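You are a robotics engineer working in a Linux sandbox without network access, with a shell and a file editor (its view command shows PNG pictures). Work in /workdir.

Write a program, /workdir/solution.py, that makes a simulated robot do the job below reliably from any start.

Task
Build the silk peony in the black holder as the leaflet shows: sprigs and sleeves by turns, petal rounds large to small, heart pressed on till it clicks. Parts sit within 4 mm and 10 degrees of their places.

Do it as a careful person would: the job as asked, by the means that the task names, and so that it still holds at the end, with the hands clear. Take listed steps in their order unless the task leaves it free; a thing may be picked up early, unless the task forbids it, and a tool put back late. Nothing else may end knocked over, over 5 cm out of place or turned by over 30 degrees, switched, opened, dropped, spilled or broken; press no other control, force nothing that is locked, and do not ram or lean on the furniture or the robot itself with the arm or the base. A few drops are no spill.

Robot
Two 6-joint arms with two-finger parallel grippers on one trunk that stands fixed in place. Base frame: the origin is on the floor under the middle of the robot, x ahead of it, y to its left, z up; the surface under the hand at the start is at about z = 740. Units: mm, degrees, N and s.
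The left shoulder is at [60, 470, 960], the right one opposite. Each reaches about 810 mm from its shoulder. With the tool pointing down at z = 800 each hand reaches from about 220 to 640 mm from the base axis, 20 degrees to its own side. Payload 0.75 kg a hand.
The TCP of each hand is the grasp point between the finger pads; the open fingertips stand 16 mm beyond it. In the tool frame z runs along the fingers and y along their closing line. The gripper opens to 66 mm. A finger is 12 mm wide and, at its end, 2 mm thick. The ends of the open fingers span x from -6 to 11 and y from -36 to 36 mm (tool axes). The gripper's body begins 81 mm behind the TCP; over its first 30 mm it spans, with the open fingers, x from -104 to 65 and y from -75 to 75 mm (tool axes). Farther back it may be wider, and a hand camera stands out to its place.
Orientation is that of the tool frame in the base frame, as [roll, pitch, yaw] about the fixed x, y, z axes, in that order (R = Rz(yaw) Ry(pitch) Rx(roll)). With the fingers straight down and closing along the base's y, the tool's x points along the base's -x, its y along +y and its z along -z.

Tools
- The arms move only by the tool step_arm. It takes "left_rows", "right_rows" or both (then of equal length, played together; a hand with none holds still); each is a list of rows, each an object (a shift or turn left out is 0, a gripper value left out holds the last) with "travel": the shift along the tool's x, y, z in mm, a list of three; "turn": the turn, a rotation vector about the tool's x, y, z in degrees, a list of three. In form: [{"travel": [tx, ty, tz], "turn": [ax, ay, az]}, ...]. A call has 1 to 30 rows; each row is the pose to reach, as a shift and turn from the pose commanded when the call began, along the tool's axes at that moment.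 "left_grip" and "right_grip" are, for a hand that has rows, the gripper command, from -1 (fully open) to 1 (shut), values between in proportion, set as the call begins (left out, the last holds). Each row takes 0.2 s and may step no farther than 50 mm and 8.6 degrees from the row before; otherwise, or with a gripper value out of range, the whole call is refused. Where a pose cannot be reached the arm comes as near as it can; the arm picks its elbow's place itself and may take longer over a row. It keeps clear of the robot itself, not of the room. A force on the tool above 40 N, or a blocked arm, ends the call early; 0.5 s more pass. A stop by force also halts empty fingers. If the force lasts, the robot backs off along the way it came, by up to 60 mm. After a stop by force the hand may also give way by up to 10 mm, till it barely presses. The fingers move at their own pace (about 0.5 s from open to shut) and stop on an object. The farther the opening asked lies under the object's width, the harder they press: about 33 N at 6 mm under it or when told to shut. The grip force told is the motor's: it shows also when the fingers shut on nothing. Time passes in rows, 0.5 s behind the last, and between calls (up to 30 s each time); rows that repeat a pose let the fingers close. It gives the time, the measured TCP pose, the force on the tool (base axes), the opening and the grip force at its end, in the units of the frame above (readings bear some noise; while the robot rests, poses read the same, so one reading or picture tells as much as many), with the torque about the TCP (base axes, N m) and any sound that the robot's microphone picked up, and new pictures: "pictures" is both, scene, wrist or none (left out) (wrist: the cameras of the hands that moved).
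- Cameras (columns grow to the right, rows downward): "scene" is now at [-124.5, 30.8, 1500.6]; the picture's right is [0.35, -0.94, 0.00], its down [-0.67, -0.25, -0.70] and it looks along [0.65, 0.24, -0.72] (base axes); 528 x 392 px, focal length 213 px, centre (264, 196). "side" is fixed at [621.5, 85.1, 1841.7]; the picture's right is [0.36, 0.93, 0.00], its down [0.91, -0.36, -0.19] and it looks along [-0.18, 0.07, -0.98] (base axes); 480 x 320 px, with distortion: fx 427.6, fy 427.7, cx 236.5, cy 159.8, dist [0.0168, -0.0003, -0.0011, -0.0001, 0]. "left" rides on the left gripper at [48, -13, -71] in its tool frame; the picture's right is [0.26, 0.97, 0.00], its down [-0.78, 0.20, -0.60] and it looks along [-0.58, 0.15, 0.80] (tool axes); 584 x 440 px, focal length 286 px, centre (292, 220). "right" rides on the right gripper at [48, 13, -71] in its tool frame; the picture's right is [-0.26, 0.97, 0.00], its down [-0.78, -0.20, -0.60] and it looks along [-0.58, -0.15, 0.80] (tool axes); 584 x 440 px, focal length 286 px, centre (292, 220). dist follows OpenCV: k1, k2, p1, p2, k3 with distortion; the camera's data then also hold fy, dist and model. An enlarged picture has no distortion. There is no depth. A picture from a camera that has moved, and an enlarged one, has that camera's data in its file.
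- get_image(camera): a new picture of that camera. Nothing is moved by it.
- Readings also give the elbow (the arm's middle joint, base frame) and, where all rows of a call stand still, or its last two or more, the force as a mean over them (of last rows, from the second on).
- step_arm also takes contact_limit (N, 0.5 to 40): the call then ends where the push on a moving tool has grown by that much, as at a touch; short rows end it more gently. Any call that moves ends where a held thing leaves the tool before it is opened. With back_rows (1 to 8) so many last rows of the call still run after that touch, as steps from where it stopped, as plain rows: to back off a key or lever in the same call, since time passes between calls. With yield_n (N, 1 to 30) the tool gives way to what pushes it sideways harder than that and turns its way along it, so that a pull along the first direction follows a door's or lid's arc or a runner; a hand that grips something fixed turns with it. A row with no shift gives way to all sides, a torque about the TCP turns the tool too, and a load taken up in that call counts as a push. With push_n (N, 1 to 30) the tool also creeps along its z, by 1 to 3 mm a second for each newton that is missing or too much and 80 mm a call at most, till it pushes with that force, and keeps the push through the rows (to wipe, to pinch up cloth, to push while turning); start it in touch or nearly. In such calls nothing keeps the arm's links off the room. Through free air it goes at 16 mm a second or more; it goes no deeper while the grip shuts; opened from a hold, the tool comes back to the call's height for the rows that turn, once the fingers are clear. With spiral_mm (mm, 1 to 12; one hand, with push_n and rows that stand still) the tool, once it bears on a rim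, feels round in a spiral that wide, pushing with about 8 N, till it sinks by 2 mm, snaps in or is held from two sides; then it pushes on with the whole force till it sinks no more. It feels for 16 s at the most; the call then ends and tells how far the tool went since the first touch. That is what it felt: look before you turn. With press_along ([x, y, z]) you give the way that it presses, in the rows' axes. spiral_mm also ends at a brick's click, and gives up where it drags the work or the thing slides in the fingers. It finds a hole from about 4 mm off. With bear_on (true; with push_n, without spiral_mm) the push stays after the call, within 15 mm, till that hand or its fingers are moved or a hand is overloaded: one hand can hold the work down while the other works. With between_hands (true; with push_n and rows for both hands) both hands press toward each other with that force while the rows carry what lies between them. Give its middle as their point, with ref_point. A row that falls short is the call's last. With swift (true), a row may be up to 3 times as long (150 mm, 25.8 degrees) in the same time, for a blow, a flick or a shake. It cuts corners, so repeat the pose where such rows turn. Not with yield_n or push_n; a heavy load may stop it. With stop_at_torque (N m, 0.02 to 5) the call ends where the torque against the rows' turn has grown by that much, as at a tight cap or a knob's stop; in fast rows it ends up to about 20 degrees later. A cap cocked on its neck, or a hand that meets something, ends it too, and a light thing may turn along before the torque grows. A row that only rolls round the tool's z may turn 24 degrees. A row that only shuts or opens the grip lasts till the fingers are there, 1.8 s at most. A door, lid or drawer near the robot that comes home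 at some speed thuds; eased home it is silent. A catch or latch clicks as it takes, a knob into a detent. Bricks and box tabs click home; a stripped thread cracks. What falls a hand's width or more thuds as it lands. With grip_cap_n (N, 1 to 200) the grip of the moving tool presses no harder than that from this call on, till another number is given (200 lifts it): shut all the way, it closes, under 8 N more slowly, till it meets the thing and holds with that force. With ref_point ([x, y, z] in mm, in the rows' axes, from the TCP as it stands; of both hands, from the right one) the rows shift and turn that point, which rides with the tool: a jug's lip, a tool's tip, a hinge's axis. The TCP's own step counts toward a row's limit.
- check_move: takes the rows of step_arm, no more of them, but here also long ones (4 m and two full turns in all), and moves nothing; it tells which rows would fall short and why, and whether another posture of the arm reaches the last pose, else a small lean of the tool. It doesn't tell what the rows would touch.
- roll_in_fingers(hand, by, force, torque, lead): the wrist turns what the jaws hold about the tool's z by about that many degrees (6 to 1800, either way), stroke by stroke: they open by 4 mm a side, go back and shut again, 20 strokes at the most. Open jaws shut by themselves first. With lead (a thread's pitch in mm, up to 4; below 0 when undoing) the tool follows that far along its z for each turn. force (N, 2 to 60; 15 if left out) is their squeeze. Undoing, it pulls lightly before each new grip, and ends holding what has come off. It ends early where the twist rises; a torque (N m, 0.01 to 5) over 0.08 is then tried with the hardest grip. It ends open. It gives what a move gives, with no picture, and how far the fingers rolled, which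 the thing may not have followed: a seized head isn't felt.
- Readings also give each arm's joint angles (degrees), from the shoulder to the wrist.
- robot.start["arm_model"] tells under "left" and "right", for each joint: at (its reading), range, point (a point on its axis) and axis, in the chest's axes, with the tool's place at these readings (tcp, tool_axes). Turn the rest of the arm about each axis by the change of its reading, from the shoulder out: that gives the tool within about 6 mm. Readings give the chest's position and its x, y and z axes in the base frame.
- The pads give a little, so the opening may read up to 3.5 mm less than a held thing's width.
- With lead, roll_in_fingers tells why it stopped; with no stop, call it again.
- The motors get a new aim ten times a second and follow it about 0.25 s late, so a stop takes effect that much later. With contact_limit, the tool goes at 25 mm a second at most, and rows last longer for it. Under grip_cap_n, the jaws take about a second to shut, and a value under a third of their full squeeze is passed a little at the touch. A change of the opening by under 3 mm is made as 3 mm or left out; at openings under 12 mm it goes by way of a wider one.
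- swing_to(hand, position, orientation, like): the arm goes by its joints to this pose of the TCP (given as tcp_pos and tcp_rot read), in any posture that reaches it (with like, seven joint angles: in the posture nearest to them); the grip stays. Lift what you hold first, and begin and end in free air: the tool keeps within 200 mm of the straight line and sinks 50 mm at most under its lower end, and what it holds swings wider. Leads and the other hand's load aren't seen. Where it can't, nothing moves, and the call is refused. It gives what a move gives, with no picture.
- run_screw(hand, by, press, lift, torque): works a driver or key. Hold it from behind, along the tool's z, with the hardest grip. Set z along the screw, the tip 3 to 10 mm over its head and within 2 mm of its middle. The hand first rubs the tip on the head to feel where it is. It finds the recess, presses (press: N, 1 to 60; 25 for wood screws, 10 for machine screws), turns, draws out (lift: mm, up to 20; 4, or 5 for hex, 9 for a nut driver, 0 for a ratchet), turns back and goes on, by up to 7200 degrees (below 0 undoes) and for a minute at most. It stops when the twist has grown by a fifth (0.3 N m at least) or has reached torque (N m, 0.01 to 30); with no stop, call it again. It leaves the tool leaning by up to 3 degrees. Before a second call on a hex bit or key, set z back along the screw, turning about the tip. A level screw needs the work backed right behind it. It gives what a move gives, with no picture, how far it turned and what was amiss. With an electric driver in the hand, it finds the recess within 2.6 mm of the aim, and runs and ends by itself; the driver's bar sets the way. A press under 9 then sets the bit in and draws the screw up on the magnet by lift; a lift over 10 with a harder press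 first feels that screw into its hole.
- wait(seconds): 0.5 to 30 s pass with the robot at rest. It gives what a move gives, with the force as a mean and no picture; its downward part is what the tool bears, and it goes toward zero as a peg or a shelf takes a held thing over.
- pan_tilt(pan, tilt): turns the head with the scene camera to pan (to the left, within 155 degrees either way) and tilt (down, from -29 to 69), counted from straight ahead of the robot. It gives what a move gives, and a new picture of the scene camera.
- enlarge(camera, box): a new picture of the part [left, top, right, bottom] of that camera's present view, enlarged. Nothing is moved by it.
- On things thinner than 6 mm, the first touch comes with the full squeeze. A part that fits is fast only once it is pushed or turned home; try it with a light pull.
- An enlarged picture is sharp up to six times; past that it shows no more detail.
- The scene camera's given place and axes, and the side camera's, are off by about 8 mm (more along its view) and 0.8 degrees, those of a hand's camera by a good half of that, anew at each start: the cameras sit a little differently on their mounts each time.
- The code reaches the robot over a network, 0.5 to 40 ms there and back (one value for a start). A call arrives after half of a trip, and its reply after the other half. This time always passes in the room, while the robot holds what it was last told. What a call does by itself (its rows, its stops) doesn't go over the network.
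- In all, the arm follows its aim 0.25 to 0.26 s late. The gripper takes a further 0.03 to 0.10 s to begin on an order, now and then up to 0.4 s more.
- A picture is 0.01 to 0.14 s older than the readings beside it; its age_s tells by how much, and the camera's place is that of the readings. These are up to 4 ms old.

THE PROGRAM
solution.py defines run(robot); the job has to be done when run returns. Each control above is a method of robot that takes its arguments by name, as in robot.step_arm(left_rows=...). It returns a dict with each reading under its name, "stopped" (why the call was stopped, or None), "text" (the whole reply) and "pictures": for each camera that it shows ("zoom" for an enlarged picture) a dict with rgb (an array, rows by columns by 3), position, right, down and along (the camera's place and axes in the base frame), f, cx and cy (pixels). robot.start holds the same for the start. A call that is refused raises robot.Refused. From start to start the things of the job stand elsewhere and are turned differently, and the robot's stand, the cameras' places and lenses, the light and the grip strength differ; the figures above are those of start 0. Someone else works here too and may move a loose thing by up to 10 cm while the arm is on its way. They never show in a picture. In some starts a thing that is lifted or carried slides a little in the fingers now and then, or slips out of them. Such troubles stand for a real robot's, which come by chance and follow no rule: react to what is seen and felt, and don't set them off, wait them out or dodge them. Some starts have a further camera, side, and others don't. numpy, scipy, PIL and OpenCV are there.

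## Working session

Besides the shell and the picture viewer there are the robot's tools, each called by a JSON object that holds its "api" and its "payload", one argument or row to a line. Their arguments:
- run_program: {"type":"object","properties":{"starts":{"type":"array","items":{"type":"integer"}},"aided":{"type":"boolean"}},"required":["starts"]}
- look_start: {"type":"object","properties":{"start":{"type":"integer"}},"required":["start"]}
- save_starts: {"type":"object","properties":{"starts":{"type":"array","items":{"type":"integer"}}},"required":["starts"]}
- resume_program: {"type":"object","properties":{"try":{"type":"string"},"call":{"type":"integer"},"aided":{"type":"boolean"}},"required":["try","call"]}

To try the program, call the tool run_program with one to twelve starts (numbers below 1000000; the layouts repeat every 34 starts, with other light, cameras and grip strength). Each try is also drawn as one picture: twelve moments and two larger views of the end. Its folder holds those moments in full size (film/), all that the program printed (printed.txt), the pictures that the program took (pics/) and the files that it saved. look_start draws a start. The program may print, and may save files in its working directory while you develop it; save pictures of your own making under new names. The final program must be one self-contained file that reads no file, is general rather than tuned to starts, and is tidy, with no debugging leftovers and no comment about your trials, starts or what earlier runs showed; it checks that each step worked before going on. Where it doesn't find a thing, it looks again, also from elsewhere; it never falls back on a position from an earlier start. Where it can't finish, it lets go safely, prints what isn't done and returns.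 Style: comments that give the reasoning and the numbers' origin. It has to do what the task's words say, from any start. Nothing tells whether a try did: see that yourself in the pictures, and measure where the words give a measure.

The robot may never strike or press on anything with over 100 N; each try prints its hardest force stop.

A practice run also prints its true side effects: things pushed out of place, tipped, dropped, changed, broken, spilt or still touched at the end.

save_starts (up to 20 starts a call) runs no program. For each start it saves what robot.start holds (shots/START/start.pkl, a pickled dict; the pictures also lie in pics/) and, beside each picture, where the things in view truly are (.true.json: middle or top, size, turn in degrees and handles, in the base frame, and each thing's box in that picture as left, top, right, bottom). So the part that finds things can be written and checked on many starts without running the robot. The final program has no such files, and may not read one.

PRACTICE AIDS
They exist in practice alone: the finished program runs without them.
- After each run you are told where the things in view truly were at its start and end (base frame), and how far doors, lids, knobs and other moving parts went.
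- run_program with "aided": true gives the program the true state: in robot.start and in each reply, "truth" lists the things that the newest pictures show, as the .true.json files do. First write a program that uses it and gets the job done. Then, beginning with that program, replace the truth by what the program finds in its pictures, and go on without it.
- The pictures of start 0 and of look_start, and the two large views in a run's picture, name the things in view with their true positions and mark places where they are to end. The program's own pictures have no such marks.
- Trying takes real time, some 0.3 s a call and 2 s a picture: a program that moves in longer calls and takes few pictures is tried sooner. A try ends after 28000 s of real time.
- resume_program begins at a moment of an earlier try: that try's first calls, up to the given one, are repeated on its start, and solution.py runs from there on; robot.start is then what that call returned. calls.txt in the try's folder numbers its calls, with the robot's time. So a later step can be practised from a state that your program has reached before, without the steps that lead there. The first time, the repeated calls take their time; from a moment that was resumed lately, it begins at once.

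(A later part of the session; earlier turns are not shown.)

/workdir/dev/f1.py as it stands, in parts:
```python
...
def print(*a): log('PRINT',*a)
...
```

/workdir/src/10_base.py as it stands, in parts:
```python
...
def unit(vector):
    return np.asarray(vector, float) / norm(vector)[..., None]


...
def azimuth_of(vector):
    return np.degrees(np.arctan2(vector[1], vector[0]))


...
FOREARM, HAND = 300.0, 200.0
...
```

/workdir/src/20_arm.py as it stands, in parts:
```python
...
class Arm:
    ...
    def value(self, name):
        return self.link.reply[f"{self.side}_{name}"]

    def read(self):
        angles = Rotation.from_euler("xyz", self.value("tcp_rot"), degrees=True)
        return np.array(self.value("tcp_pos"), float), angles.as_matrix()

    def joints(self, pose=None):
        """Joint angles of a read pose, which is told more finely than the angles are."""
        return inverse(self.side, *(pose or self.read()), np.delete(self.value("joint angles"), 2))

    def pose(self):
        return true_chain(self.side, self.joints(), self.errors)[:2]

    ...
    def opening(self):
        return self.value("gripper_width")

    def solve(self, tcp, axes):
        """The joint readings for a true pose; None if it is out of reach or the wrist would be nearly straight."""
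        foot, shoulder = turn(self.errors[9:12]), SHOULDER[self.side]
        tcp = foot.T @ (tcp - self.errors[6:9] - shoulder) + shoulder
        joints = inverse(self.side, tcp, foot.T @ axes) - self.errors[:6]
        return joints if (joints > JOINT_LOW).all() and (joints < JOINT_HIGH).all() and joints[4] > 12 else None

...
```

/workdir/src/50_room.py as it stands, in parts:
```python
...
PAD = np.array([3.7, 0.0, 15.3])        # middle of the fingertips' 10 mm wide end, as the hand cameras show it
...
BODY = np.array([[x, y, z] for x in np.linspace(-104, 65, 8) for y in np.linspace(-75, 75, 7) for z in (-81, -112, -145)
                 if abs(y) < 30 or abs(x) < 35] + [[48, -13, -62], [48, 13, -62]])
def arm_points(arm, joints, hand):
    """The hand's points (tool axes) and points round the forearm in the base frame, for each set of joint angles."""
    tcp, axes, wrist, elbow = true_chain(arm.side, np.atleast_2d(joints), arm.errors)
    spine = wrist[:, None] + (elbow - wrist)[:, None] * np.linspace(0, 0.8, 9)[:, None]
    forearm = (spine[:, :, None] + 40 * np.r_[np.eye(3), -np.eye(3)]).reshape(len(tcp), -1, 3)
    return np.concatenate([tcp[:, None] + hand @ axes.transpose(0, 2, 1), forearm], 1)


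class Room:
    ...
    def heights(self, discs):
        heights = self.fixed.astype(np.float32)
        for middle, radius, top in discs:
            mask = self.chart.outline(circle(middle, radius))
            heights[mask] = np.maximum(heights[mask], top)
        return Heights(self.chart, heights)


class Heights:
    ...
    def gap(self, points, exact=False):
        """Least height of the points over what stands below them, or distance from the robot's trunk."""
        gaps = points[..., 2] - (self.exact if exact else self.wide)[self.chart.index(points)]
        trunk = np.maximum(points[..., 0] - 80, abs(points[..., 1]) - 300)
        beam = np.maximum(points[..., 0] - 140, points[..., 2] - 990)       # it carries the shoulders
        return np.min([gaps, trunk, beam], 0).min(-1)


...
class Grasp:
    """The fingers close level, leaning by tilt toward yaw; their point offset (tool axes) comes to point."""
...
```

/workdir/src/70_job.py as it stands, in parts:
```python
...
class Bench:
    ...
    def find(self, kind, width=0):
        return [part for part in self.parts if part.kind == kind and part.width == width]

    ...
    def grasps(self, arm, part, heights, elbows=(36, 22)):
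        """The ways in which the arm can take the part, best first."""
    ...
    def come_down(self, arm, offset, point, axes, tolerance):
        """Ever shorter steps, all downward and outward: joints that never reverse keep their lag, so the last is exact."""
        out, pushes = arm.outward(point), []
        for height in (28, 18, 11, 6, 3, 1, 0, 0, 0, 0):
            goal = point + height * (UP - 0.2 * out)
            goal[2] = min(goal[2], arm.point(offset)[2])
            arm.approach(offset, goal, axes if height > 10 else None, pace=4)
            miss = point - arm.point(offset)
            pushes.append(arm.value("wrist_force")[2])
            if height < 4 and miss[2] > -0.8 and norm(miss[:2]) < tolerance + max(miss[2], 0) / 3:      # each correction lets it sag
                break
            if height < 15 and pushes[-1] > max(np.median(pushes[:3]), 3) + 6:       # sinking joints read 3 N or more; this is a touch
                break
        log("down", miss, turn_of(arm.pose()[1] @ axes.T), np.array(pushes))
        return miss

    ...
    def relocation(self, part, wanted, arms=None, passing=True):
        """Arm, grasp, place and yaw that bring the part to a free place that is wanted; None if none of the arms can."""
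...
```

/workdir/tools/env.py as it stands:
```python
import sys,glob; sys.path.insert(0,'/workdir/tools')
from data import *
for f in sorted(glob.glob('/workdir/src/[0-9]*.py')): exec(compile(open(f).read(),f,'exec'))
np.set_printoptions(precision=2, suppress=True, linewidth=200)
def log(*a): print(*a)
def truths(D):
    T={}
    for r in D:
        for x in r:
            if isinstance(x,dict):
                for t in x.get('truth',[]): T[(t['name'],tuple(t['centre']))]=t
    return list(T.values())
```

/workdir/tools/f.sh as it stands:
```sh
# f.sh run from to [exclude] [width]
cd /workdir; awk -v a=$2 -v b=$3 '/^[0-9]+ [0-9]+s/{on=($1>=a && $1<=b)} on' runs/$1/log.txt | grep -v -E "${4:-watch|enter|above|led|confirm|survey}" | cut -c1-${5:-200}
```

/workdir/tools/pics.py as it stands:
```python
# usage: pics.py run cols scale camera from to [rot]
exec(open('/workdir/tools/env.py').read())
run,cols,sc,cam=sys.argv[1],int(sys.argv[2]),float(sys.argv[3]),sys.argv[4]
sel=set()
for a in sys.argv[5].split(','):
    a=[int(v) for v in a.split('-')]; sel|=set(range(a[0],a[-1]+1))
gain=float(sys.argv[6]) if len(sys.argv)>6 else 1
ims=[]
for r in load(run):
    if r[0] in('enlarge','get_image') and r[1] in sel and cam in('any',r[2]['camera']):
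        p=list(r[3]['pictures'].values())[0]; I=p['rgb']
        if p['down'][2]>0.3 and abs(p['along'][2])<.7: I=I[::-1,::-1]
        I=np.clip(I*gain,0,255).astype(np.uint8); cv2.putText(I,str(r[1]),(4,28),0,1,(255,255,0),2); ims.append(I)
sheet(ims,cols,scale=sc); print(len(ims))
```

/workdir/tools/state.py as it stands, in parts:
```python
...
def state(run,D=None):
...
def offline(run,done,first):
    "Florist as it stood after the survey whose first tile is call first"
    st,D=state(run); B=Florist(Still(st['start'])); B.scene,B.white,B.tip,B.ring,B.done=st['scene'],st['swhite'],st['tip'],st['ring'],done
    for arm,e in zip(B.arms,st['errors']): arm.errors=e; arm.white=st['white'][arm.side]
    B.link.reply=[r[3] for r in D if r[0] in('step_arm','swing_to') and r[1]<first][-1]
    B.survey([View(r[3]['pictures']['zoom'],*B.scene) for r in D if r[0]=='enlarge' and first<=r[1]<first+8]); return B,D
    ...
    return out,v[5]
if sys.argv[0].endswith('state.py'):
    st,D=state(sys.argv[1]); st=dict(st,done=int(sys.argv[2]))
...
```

```bash
cd /workdir; sed -n 80,270p src/30_survey.py; python3 tools/pics.py 064_start250 4 0.75 scene 207-214; sh tools/f.sh 064_start250 69 200 'watch|enter|above|led|confirm|survey|travel' 220
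```

```text
    span = np.arange(-np.ceil(radius), np.ceil(radius) + 1)
    distance = np.hypot(span[:, None], span)
    return (np.clip(radius + 0.5 - distance, 0, 1) * np.clip(distance + 0.5 - inner, 0, 1)).astype(np.float32)


def mean_over(image, kernel):
    return cv2.filter2D(image.astype(np.float32), -1, kernel / kernel.sum(), borderType=cv2.BORDER_REPLICATE)


def grown(mask, radius):
    return cv2.distanceTransform((~mask).astype(np.uint8), cv2.DIST_L2, 5) <= radius


def peaks(score, least, apart):
    """Row and column of the local maxima above least, best first."""
    found = []
    cells = np.argwhere((score > least) & (score == ndimage.maximum_filter(score, 3)))
    for cell in sorted(cells, key=lambda c: -score[tuple(c)]):
        if all(norm(cell - other) > apart for other in found):
            found.append(cell)
    return found


def blobs(mask, least):
    """The cells of each connected patch of at least so many, largest first."""
    labels = ndimage.label(mask, np.ones((3, 3)))[0]
    found = [np.column_stack(cells) for cells in ndimage.value_indices(labels, ignore_value=0).values()]
    return sorted((cells for cells in found if len(cells) >= least), key=len, reverse=True)


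class Chart:
    """A level plane as a grid, rows along x and columns along y, on which pictures are seen from straight above."""

    def __init__(self, low, high, z, step=1.0):
        self.low, self.step = at_height(low, z), step
        x, y = np.meshgrid(np.arange(low[0], high[0], step), np.arange(low[1], high[1], step), indexing="ij")
        self.points, self.shape = np.stack([x, y, np.full(x.shape, z)], -1), x.shape

    def point(self, cell):
        return self.low + self.step * np.r_[cell, 0]

    def cell(self, points):
        return (np.asarray(points)[..., :2] - self.low[:2]) / self.step

    def index(self, points):
        return tuple(np.moveaxis(np.clip(np.rint(self.cell(points)), 0, np.array(self.shape) - 1).astype(int), -1, 0))

    def draw(self, views):
        """The pictures, which share one eye, blended; and where there is any."""
        total, weights = np.zeros(self.shape + (3,), np.float32), np.zeros(self.shape, np.float32)
        for view in views:
            pixel = view.pixel(self.points).astype(np.float32)
            weight = np.clip(np.minimum(pixel, view.size - 1 - pixel).min(-1), 0, 30) * view.clear(pixel)
            total += cv2.remap(view.rgb.astype(np.float32), pixel, None, cv2.INTER_LINEAR) * weight[..., None]
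            weights += weight
        return total / np.maximum(weights, 1e-6)[..., None], weights > 0

    def outline(self, points, eye=None):
        """Mask of the convex outline of points in space, as it appears from eye, or from straight above."""
        if eye is not None:
            points = eye + (points - eye) * (self.low[2] - eye[2]) / np.minimum(points[:, 2:] - eye[2], -10)
        corners = cv2.convexHull(np.rint(self.cell(points)[:, ::-1] * 16).astype(np.int32))
        return cv2.fillConvexPoly(np.zeros(self.shape, np.uint8), corners, 1, shift=4) > 0


def circle(middle, radius, count=24):
    angles = np.arange(count) * 2 * np.pi / count
    return middle + radius * np.column_stack([np.cos(angles), np.sin(angles), np.zeros(count)])


def cylinder(middle, radius, low, high):
    return np.r_[circle(at_height(middle, low), radius), circle(at_height(middle, high), radius)]


# -------------------------------------------------------------------- survey

class Survey:
    """The parts that the pictures of one eye show, found by colour and shape on a 1 mm chart of the table."""

    def __init__(self, views, white, flower=None):
        self.chart = chart = Chart((190, -570), (890, 680), TABLE + 7)
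        self.eye = views[0].place
        rgb, self.seen = chart.draw(views)
        self.colours = colours = Colours(rgb, white)
        if flower is not None:
            self.seen &= ~chart.outline(flower, self.eye)
        # The leaflets show flowers too. They, and the wall, are bright and bluer than the table.
        paper = self.seen & (colours.blue - colours.red > 0.075) & (colours.strength < 0.25) & (colours.light > -0.45)
        self.paper = np.zeros(chart.shape, bool)
        for cells in blobs(~grown(~paper, 1), 5000):
            self.paper[tuple(cells.T)] = True
        self.paper = ndimage.binary_fill_holes(~grown(~grown(self.paper, 25), 22))
        self.open = self.seen & ~self.paper
        self.green = colours["green"] & self.open
        self.parts = []
        for find in (self.find_rounds, self.find_holder, self.find_sprigs, self.find_stem, self.find_small):
            self.parts += find()

    def point(self, cell, z):
        """The point at height z that appears in this cell."""
        way = self.chart.point(cell) - self.eye
        return self.eye + way * (z - self.eye[2]) / way[2]

    def hides(self, part):
        """Whether a part that was not found would be out of sight, or partly so, where it last stood."""
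        outline = self.chart.outline(cylinder(part.top, 20, TABLE, part.top[2]), self.eye)
        found = any(other.kind == part.kind and norm(other.top - part.top) < 25 for other in self.parts)
        return not found and not self.seen[outline].all()

    def find_rounds(self):
        """Pale green hubs in pink. The width is taken across the line of sight, where the cup's height does not add."""
        colours, chart, rounds = self.colours, self.chart, []
        around = mean_over(colours["pink"], disc(18, 12))
        score = mean_over(colours["lime"] | colours["green"], disc(6.5)) * (around > 0.6) * self.open
        for cell in peaks(score, 0.3, 25):
            top = self.point(cell, TABLE + HUB_HEIGHT["round"])
            pink = np.median(colours.red[chart.index(circle(top, 16))])
            away = azimuth_of(top - self.eye)
            cup = ndimage.label(~grown(~grown(colours.red > min(0.5 * pink, 0.45), 2), 2))[0]
            cells = np.argwhere(cup == np.bincount(cup[chart.index(circle(top, 16))], minlength=2)[1:].argmax() + 1) - cell
            along, across = cells @ heading(away)[:2], cells @ heading(away + 90)[:2]
            across = across[abs(along - 10) < 16]
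            if len(across):
                width = 2 * min(-across.min(), across.max()) if abs(across.min() + across.max()) > 20 else np.ptp(across)
                width = min(CUP_RED, key=lambda w: abs(w + 2 - width) / 10 + abs(np.log((abs(pink) + 0.1) / (CUP_RED[w] + 0.1))) / 0.2)
                rounds.append(Part("round", top, width=width))
        return rounds

    def find_holder(self):
        """The brass ring in black."""
        colours = self.colours
        black = (colours.light < -0.8) & (colours.strength < 0.25)
        score = mean_over(colours["gold"], disc(11.5, 6)) * (mean_over(black, disc(28, 16)) > 0.7) * self.open
        return [Part("holder", self.point(cell, TABLE + 40)) for cell in peaks(score, 0.25, 50)[:1]]

    def find_sprigs(self):
        """Two leaves, about 60 by 30 mm each, that stand out from what is round them."""
        shape = np.zeros((161, 161), np.uint8)
        for column in (42, 118):
            cv2.ellipse(shape, (column, 80), (29, 13), 0, 0, 360, 1, -1)
        kernel = shape / shape.sum()
        band = grown(shape > 0, 11) & ~grown(shape > 0, 5)
        kernel = (kernel - 0.7 * band / band.sum()).astype(np.float32)
        yaws = np.arange(0, 180, 4.0)
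        kernels = [ndimage.rotate(kernel, yaw - 90, reshape=False, order=1) for yaw in yaws]
        scores = np.array([cv2.filter2D(self.green.astype(np.float32), -1, turned) for turned in kernels])
        sprigs = []
        for row, column in peaks(scores.max(0), 0.62, 24):
            best = scores[:, row, column].argmax()
            if (np.pad(self.green, 80)[row:row + 161, column:column + 161] * kernels[best]).sum() > 0.6:    # leaves not yet taken
                sprigs.append(Part("sprig", self.point((row, column), TABLE + 7) + 1.5 * UP, yaws[best]))
                for middle, radius, top in sprigs[-1].discs():
                    self.green &= ~self.chart.outline(cylinder(middle, radius + 4, TABLE, top), self.eye)
        return sprigs

    def find_stem(self):
        """The one long green thing. Its thick foot counts as its hub."""
        thin = self.open & (self.colours.red < -0.1) & (self.colours.blue < -0.1) & grown(self.green, 12)
        for cells in blobs(grown(thin, 4), 1500):
            way = np.linalg.svd(cells - cells.mean(0), full_matrices=False)[2][0]
            along = cells @ way
            if np.ptp(along) > 170 and (cells @ [way[1], -way[0]]).std() < 7:
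                if along.mean() < (along.min() + along.max()) / 2:
                    way, along = -way, -along
                end = self.point(cells.mean(0) + way * (along.max() - 4 - along.mean()), STEM_REST)
                stem = Part("stem", end - np.r_[way, 0] * HUB_HEIGHT["stem"])
                stem.axis = -np.r_[way, 0]
                for middle, radius, top in stem.discs():
                    self.green &= ~self.chart.outline(cylinder(middle, radius + 3, top - 12, top), self.eye)
                return [stem]
        return []

    def find_small(self):
        colours, found = self.colours, []
        free = self.open & ~grown(colours["pink"] & (colours.strength > 0.15), 3)
        for part in self.parts:
            if part.kind in ("round", "holder"):
                free &= ~self.chart.outline(cylinder(part.top, 16, TABLE, part.top[2]), self.eye)
        for kind, mask in (("stamen", colours["gold"]), ("heart", colours["lime"] & (colours.strength > 0.4))):
            score = mean_over(mask & free, disc(9))
            for cell in peaks(score, 0.35, 30)[:1]:
                found.append(Part(kind, at_height(self.point(cell, TABLE + 10), TABLE + HUB_HEIGHT[kind])))
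                self.green &= ~self.chart.outline(circle(self.chart.point(cell), 10))
        for cells in blobs(~grown(~(self.green & free), 1), 70):
            kind = "calyx" if np.linalg.svd(cells - cells.mean(0), compute_uv=False)[1] / np.sqrt(len(cells)) > 4.6 else "sleeve"
            height = HUB_HEIGHT[kind]
            found.append(Part(kind, at_height(self.point(cells.mean(0), TABLE + height / 2), TABLE + height)))
        return found


8
69 99s calibrated 0.14558929771502704 [50, 73, 20] [  0.66   0.27  -0.03  -1.26   0.96   3.89   2.21  -2.6    1.     0.22  -0.11  -0.04  -2.49   1.55   2.47   0.09  -0.97  -0.21   0.1    0.19  -0.25  -1.57   3.21   2.52 
  -0.44   2.56  -0.04   0.25  -0.01 -11.55   5.2   11.65   0.61  -0.62   0.15]
69 99s blocked 70 mm petal round
69 99s draw 70 mm petal round left [583.63   1.21 747.5 ] 70 -20 25
77 135s down [0.64 0.81 1.49] [-0.5  -0.36  0.5 ] [2.5 3.5 4.3 4.3 3.2 3.2]
78 137s pinched 2.1 6.3 [-10.7, 8.6, 3.1]
79 137s look 
82 141s look 
90 149s down [-0.28  1.21  0.62] [ 0.01 -0.39  0.1 ] [-1.4  3.   2.2  3.2  4.4  4.   3.6  2.2]
92 150s look 
93 151s blocked 70 mm petal round
93 151s relocate 70 mm petal round left [550.59  62.93 747.5 ] [541.  195.  747.5] -24.68468991555244
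98 162s inspect 70 mm petal round [545.07  69.58 745.46] [-5.51  6.65 -2.04] 0.30039547208925604
104 168s down [ 0.92 -0.13 -0.25] [ 0.64  0.38 -0.38] [2.7 3.4 3.  2.5 2.8 2.5]
105 169s gripped 70 mm petal round 11.7 -39.68468991555244 18 [-0.3   0.   -0.95] [ 4.77  0.   19.2 ]
113 180s down [ 0.46  0.62 -0.39] [-0.38 -0.77 -0.31] [-4.3  2.4  3.9  3.1  4.3  3.4]
114 181s opened 21 20.7
120 196s outline stem [291.57 293.23 757.25] [ 0.06 -1.    0.  ] 0.37038426338479546
120 196s inspect stem [291.57 293.23 757.25] [ 0.11 -3.31  0.25] 0.37038426338479546
127 203s down [-0.56  0.97 -0.53] [-0.41 -0.    0.34] [4.4 4.1 4.9 3.3 3.7 4.2 4.8]
128 204s gripped stem 9.6 -86.80811303287099 -30 [-0.87 -0.   -0.49] [50.2  -0.   36.91]
139 223s sight stem mouth [-0.76 -0.8   1.89] 0.31 end [-1.29 -0.58  0.2 ] 0.13
165 250s opened 36 35.7
168 256s relocate stamen right [ 373.   -162.29  747.  ] [ 478. -246.  747.] 29.51129686851433
173 264s outline stamen [ 369.71 -160.94  748.44] [-0.05  0.04  1.  ] 0.10480626228180544
173 264s inspect stamen [ 369.71 -160.94  748.44] [-3.29  1.35  1.44] 0.10480626228180544
180 271s down [ 0.15 -0.73  0.54] [ 0.1  -0.41  0.25] [4.5 4.5 3.8 3.8 4.  3.9 3.5]
181 272s gripped stamen 20.7 -15.488703131485671 18 [-0.32  0.   -0.95] [ 6.1  -0.   23.43]
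190 284s down [-0.62 -1.4  -0.56] [ 0.59 -0.98  0.23] [3.5 5.1 4.2 3.8 4.2 3.6 8.1]
191 285s opened 30 29.4
198 301s TROUBLE the sprig is not where it was, or stands on its head
```

View /workdir/view/a.png

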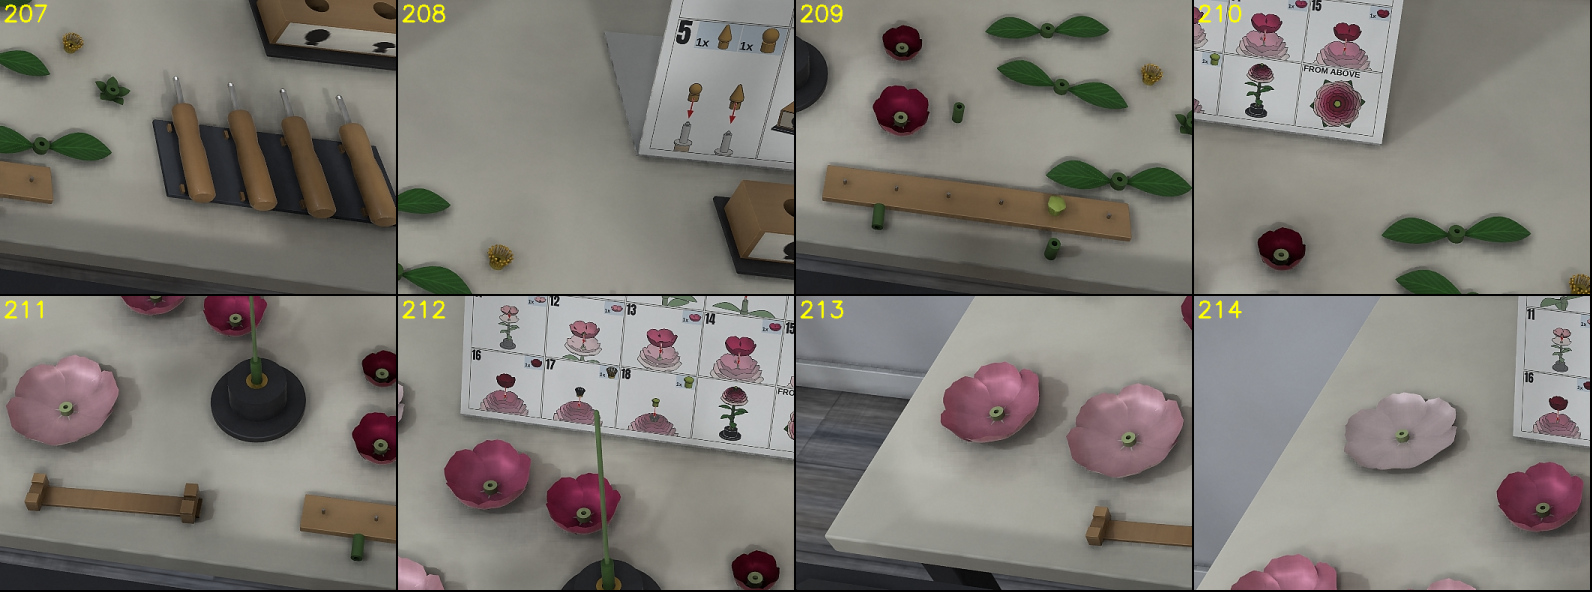

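```bash
cd /workdir; sh tools/f.sh 064_start265 1085 1165 'watch|enter|above|led|confirm' 260; python3 tools/pics.py 064_start265 4 0.7 any 1115-1150
```

```text
1085 1508s travel left [-13.43 -29.47 114.32   1.46  87.38   0.39] 2
1087 1512s relocate stamen right [ 680.78 -255.9   747.  ] [379. -66. 747.] 49.02883706176945
1088 1515s travel right [26.27 46.98 56.99 -6.46 49.87  7.97] 1
1092 1522s outline stamen [ 685.56 -258.46  747.43] [-0.07  0.    1.  ] 0.09951585020159882
1092 1522s inspect stamen [ 685.56 -258.46  747.43] [ 4.78 -2.56  0.43] 0.09951585020159882
1098 1528s down [0.79 0.29 1.42] [ 0.05  0.22 -0.01] [2.8 3.1 4.4 3.6 4.5 3.6]
1099 1529s gripped stamen 20.7 19.028837061769455 24 [-0.41  0.   -0.91] [ 8.99  0.   23.77]
1100 1531s travel right [ 54.25  29.81 101.51  -7.33  22.53   7.76] 1
1108 1541s down [-0.75 -0.57 -0.17] [ 0.27 -0.09 -0.32] [-2.   3.3  5.3  4.1  4.1  4.4  3.5]
1109 1542s opened 30 30.3
1110 1544s travel right [-10.14 -30.24 114.92  -3.12  82.99  -0.72] 1
1112 1550s travel left [ 70.04  40.05  71.94 -31.72  64.32  88.54] 3
1116 1559s outline stamen [382.08 -62.64 746.99] [-0.07  0.    1.  ] 0.0824535816887129
1116 1559s inspect stamen [382.08 -62.64 746.99] [ 3.08  3.36 -0.01] 0.0824535816887129
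1123 1566s down [ 0.32 -1.51  3.55] [-0.84  0.07 -0.15] [3.7 3.5 4.1 3.9 4.  4.  3.5]
1132 1575s down [-0.7   1.34 -0.03] [-0.37 -0.34 -0.58] [2.3 2.6 3.1 3.8 4.2 3.7 3.9 4.7]
1133 1577s gripped stamen 3.7 0.758960831878511 30 [-0.51 -0.   -0.86] [13.69  0.   24.59]
1133 1577s TROUBLE the stamen was not gripped
1136 1581s travel left [-13.43 -29.47 114.32   1.46  87.38   0.39] 3
1148 1589s survey [('stamen', [384.0, -51.0, 747.0]), ('heart', [262.0, -264.0, 756.0]), ('holder', [415.0, 88.0, 780.0])] 1
1149 1593s travel left [ 71.52  40.94  79.54 -42.85  59.31 100.85] 2
1153 1600s outline stamen [385.32 -51.68 747.47] [-0.38  0.86  0.33] 0.08125920224424853
1153 1600s inspect stamen [385.32 -51.68 747.47] [ 1.35 -0.95  0.47] 0.08125920224424853
1153 1600s TROUBLE the stamen cannot be reached
1156 1604s travel left [-13.43 -29.47 114.32   1.46  87.38   0.39] 3
10
```

View /workdir/view/a.png

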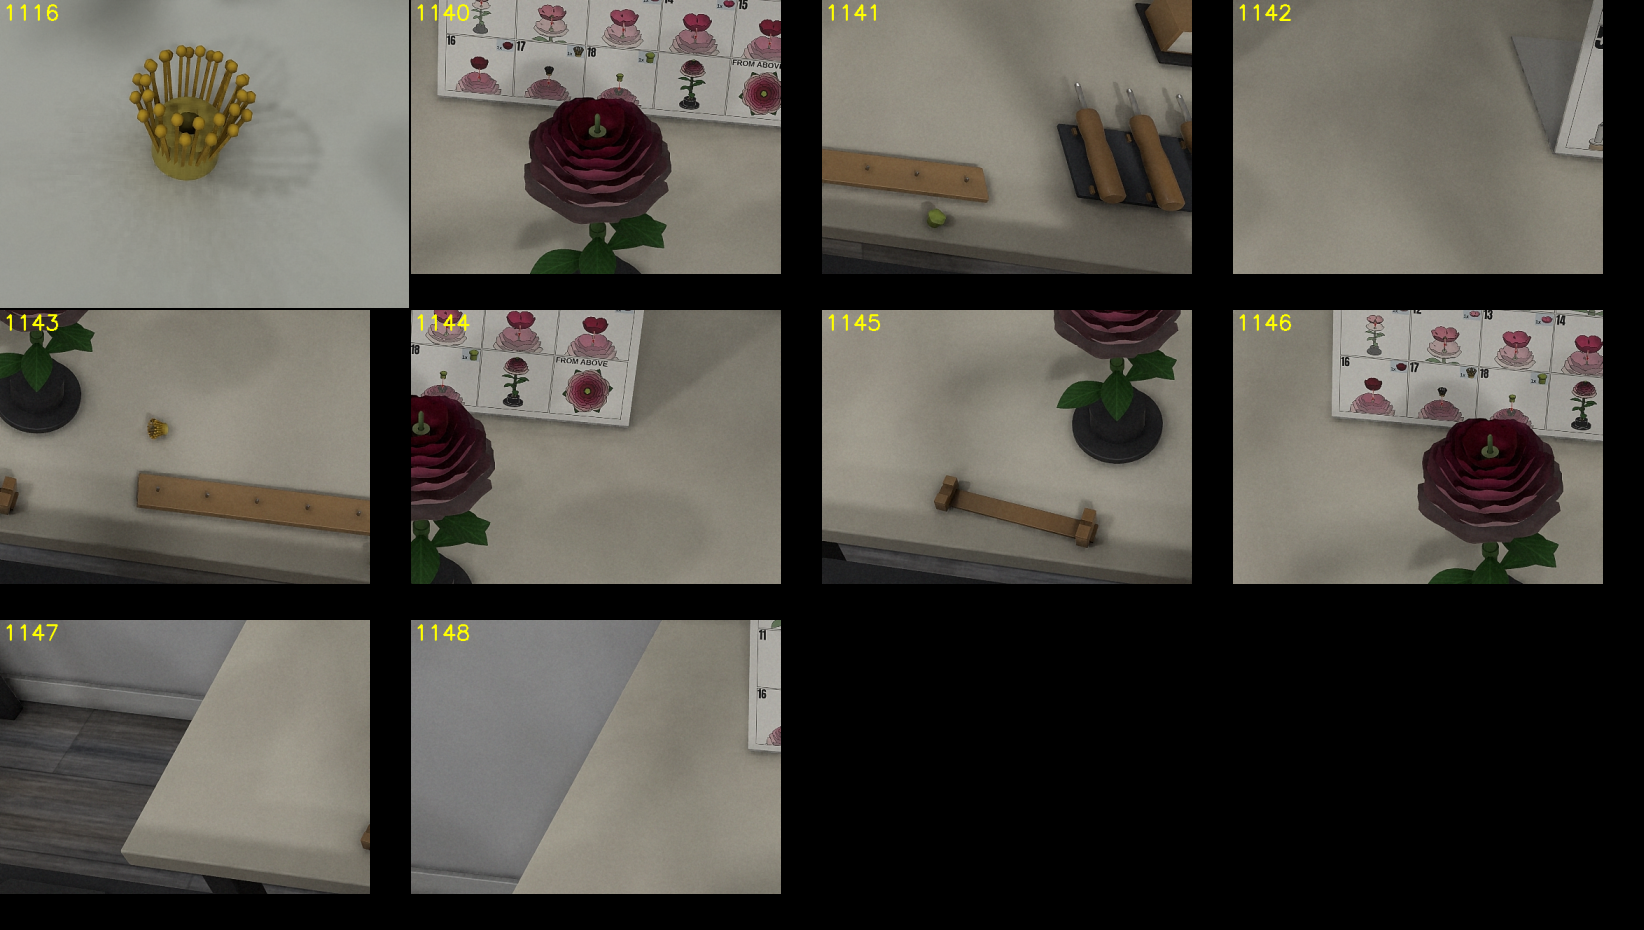

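```bash
cd /workdir; cat > /tmp/d.py <<'E'
exec(open('/workdir/tools/state.py').read().split("if sys.argv[0]")[0])
B,D=offline('064_start265',15,1141)
arm=B.left
top=np.array([382.08,-62.64,747])
for r in D:
    if r[0]=='step_arm' and 1114<=r[1]<=1134:
        B.link.reply=r[3]; tcp,ax=arm.pose(); p=tcp+ax@PAD
        print(r[1],(p-top).round(1),'y',round(float((p-top)@ax[:,1]),1),'open',arm.opening(),arm.value('wrist_force'),arm.joints().round(1))
B.link.reply=[r[3] for r in D if r[0]=='step_arm' and r[1]<1140][-1]
part=B.find('stamen')[0]; part.top=np.array([385.32,-51.68,747.47]); part.axis=unit([-0.38,0.86,0.33])
for a in B.arms:
    print(a.side,[(round(g.yaw),g.tilt) for g in B.grasps(a,part,B.heights(part))])
    for tilt in (-30,-15,0,15,30):
        g=Grasp(part,azimuth_of(part.axis),tilt); j=a.solve(g.tcp,g.axes); print(tilt,None if j is None else j.round(), (g.tcp-HAND*g.axes[:,2])[0].round(), None if j is None else B.heights(part).gap(arm_points(a,j,BODY)))
print(B.relocation(part,B.threading_grasp))
E
python3 /tmp/d.py 2>&1 | grep -v survey | cut -c1-220
```

```text
1115 [-9.8  2.1 46. ] y 2.5 open 29.2 [-9.0, 21.6, 1.8] [ 67.6  58.   49.1 -30.9  67.3  83.2]
1117 [-0.8  5.1 32.2] y 5.3 open 29.2 [-8.0, 14.4, 3.7] [ 66.5  59.6  48.5 -30.4  66.1  83. ]
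1118 [ 0.2  3.  20.6] y 3.1 open 29.2 [-9.2, 19.9, 3.5] [ 66.4  61.4  47.1 -30.4  65.7  83. ]
1119 [ 0.7 -0.2 17.4] y -0.4 open 29.2 [-2.7, 4.6, 4.1] [ 66.4  61.7  47.2 -30.5  64.4  83.8]
1120 [ 0.9 -1.7 12.8] y -2.0 open 29.2 [2.3, -6.6, 3.9] [ 66.4  62.1  47.4 -30.7  63.5  84.2]
1121 [0.5 0.7 6.1] y 0.5 open 29.2 [2.0, -6.3, 4.0] [ 66.4  62.2  48.6 -31.   62.4  85. ]
1122 [0.5 2.1 1.7] y 2.1 open 29.2 [-5.1, 10.5, 4.0] [ 66.3  62.7  48.3 -31.   62.6  85. ]
1123 [1.  1.5 0.2] y 1.5 open 29.2 [-9.6, 21.9, 3.5] [ 66.3  63.   48.  -31.   62.5  84.8]
1124 [-4.  14.8 15.6] y 15.0 open 29.2 [9.5, -20.9, -6.6] [ 66.3  58.8  53.3 -31.   62.9  84.5]
1125 [ 1.4  3.6 35. ] y 2.9 open 29.2 [-8.6, 22.1, 2.3] [ 66.3  58.8  49.6 -30.8  64.6  84.1]
1126 [-0.3  2.1 22.5] y 2.1 open 29.2 [-2.8, 8.1, 2.6] [ 66.6  61.1  47.5 -30.8  65.4  83.9]
1127 [-1.   2.5 13.7] y 2.6 open 29.2 [-8.7, 21.3, 3.1] [ 66.6  62.2  46.9 -30.8  65.4  83.7]
1128 [ 0.1 -0.2 11.6] y -0.2 open 29.2 [-9.7, 21.1, 3.8] [ 66.6  63.   45.9 -30.8  65.3  83.5]
1129 [ 0.1 -0.2  7.2] y -0.2 open 29.2 [-7.4, 16.2, 4.2] [ 66.6  63.5  45.6 -30.7  65.1  83.5]
1130 [ 0.6 -1.2  5.9] y -1.2 open 29.2 [-3.5, 6.3, 3.7] [ 66.6  63.6  45.7 -30.8  64.5  83.5]
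1131 [ 1.9 -1.5  5.3] y -1.5 open 29.2 [0.0, -2.4, 3.9] [ 66.5  63.7  45.6 -30.9  64.3  83.6]
1132 [ 2.  -1.3  3.8] y -1.4 open 29.2 [0.6, -4.8, 4.7] [ 66.5  63.7  46.1 -31.1  63.8  83.8]
1133 [ 3.8 -2.1  6.1] y -2.2 open 3.7 [4.0, -12.1, 6.1] [ 66.3  63.6  45.8 -31.1  63.7  83.6]
1134 [2.7 0.5 1.7] y 0.5 open 21.8 [3.0, -9.3, 2.7] [ 66.3  63.6  46.6 -31.1  63.4  83.7]
left []
-30 None 339.0 None
-15 None 359.0 None
0 None 382.0 None
15 None 404.0 None
30 None 425.0 None
right []
-30 None 339.0 None
-15 [ 60.  59.  53. -16.  75. -51.] 359.0 [-145.83]
0 [ 55.  51.  67.  -4.  60. -59.] 382.0 [-114.74]
15 [ 50.  47.  76.  14.  50. -75.] 404.0 [-77.58]
30 [ 44.  47.  82.  36.  46. -96.] 425.0 [0.47]
None
```

```bash
cd /workdir; sh tools/f.sh 064_start247 785 900 'watch|enter|above|led|confirm' 260; grep -E "blocked|draw" runs/064_start247/log.txt; python3 tools/pics.py 064_start247 4 0.7 left 785-870
```

```text
791 1070s opened 21 20.7
792 1073s travel left [-13.82 -29.85 114.84   1.77  90.5    0.11] 1
795 1077s travel left [-10.72  44.5   79.94  33.04  13.37 -32.71] 1
799 1084s inspect 122 mm petal round [784.2  515.55 752.36] [-4.19 -1.11  4.86] 0.6247792021920057
806 1091s down [-0.21 -0.57  0.02] [0.03 0.   0.22] [4.8 5.6 6.7 6.2 6.2 5.1 6.2]
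807 1092s gripped 122 mm petal round 0.0 3.665232406486805 49 [-0.76  0.   -0.65] [10.2  -0.   17.63]
807 1092s TROUBLE the 122 mm petal round was not gripped
810 1095s travel left [-13.82 -29.85 114.84   1.77  90.5    0.11] 1
823 1100s survey [('112 mm petal round', [481.0, 381.0, 748.0]), ('122 mm petal round', [792.0, 514.0, 748.0]), ('56 mm petal round', [445.0, 51.0, 748.0]), ('70 mm petal round', [437.0, 154.0, 748.0]), ('98 mm petal round', [514.0, 539.0, 748.0]), ('84 mm pet
824 1105s travel left [  0.99  41.55  80.83 -36.9   12.81  43.96] 1
828 1111s inspect 122 mm petal round [787.16 517.52 754.98] [-5.23  3.86  7.48] 1.8477384853203205
838 1120s down [1.48 0.57 0.47] [-0.07 -0.62  0.15] [6.1 5.8 5.9 6.8 6.7 6.3 4.5 4.3 3.4 2. ]
839 1121s gripped 122 mm petal round 0.0 3.4116341853576335 52 [-0.79 -0.   -0.61] [ 7.53  0.   17.93]
839 1121s TROUBLE the 122 mm petal round was not gripped
842 1124s travel left [-13.82 -29.85 114.84   1.77  90.5    0.11] 1
855 1130s survey [('112 mm petal round', [481.0, 381.0, 748.0]), ('122 mm petal round', [813.0, 517.0, 748.0]), ('98 mm petal round', [514.0, 539.0, 748.0]), ('42 mm petal round', [539.0, -8.0, 748.0]), ('56 mm petal round', [445.0, 51.0, 748.0]), ('70 mm peta
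855 1130s TROUBLE the 122 mm petal round cannot be reached
869 1137s survey [('112 mm petal round', [482.0, 381.0, 748.0]), ('122 mm petal round', [811.0, 516.0, 748.0]), ('56 mm petal round', [445.0, 51.0, 748.0]), ('42 mm petal round', [538.0, -8.0, 748.0]), ('98 mm petal round', [514.0, 539.0, 748.0]), ('84 mm peta
869 1137s TROUBLE the 122 mm petal round cannot be reached
883 1143s survey [('112 mm petal round', [482.0, 381.0, 748.0]), ('122 mm petal round', [812.0, 516.0, 748.0]), ('98 mm petal round', [514.0, 539.0, 748.0]), ('56 mm petal round', [445.0, 51.0, 748.0]), ('84 mm petal round', [629.0, 349.0, 748.0]), ('42 mm pet
883 1143s TROUBLE the 122 mm petal round cannot be reached
897 1150s survey [('112 mm petal round', [482.0, 381.0, 748.0]), ('122 mm petal round', [811.0, 516.0, 748.0]), ('56 mm petal round', [445.0, 51.0, 748.0]), ('42 mm petal round', [539.0, -8.0, 748.0]), ('98 mm petal round', [514.0, 539.0, 748.0]), ('84 mm peta
897 1150s TROUBLE the 122 mm petal round cannot be reached
69 99s blocked 70 mm petal round
69 99s draw 70 mm petal round left [632.5   30.45 747.5 ] 70 20 35
93 148s blocked 70 mm petal round
112 168s blocked 70 mm petal round
112 168s draw 70 mm petal round left [625.5  -33.97 747.5 ] 70 -20 45
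135 202s blocked 70 mm petal round
135 202s draw 70 mm petal round left [592.32  27.67 747.5 ] 70 0 25
161 230s blocked 70 mm petal round
180 249s blocked 70 mm petal round
180 249s draw 70 mm petal round left [603.52  15.99 747.5 ] 70 0 25
203 282s blocked 70 mm petal round
4
```

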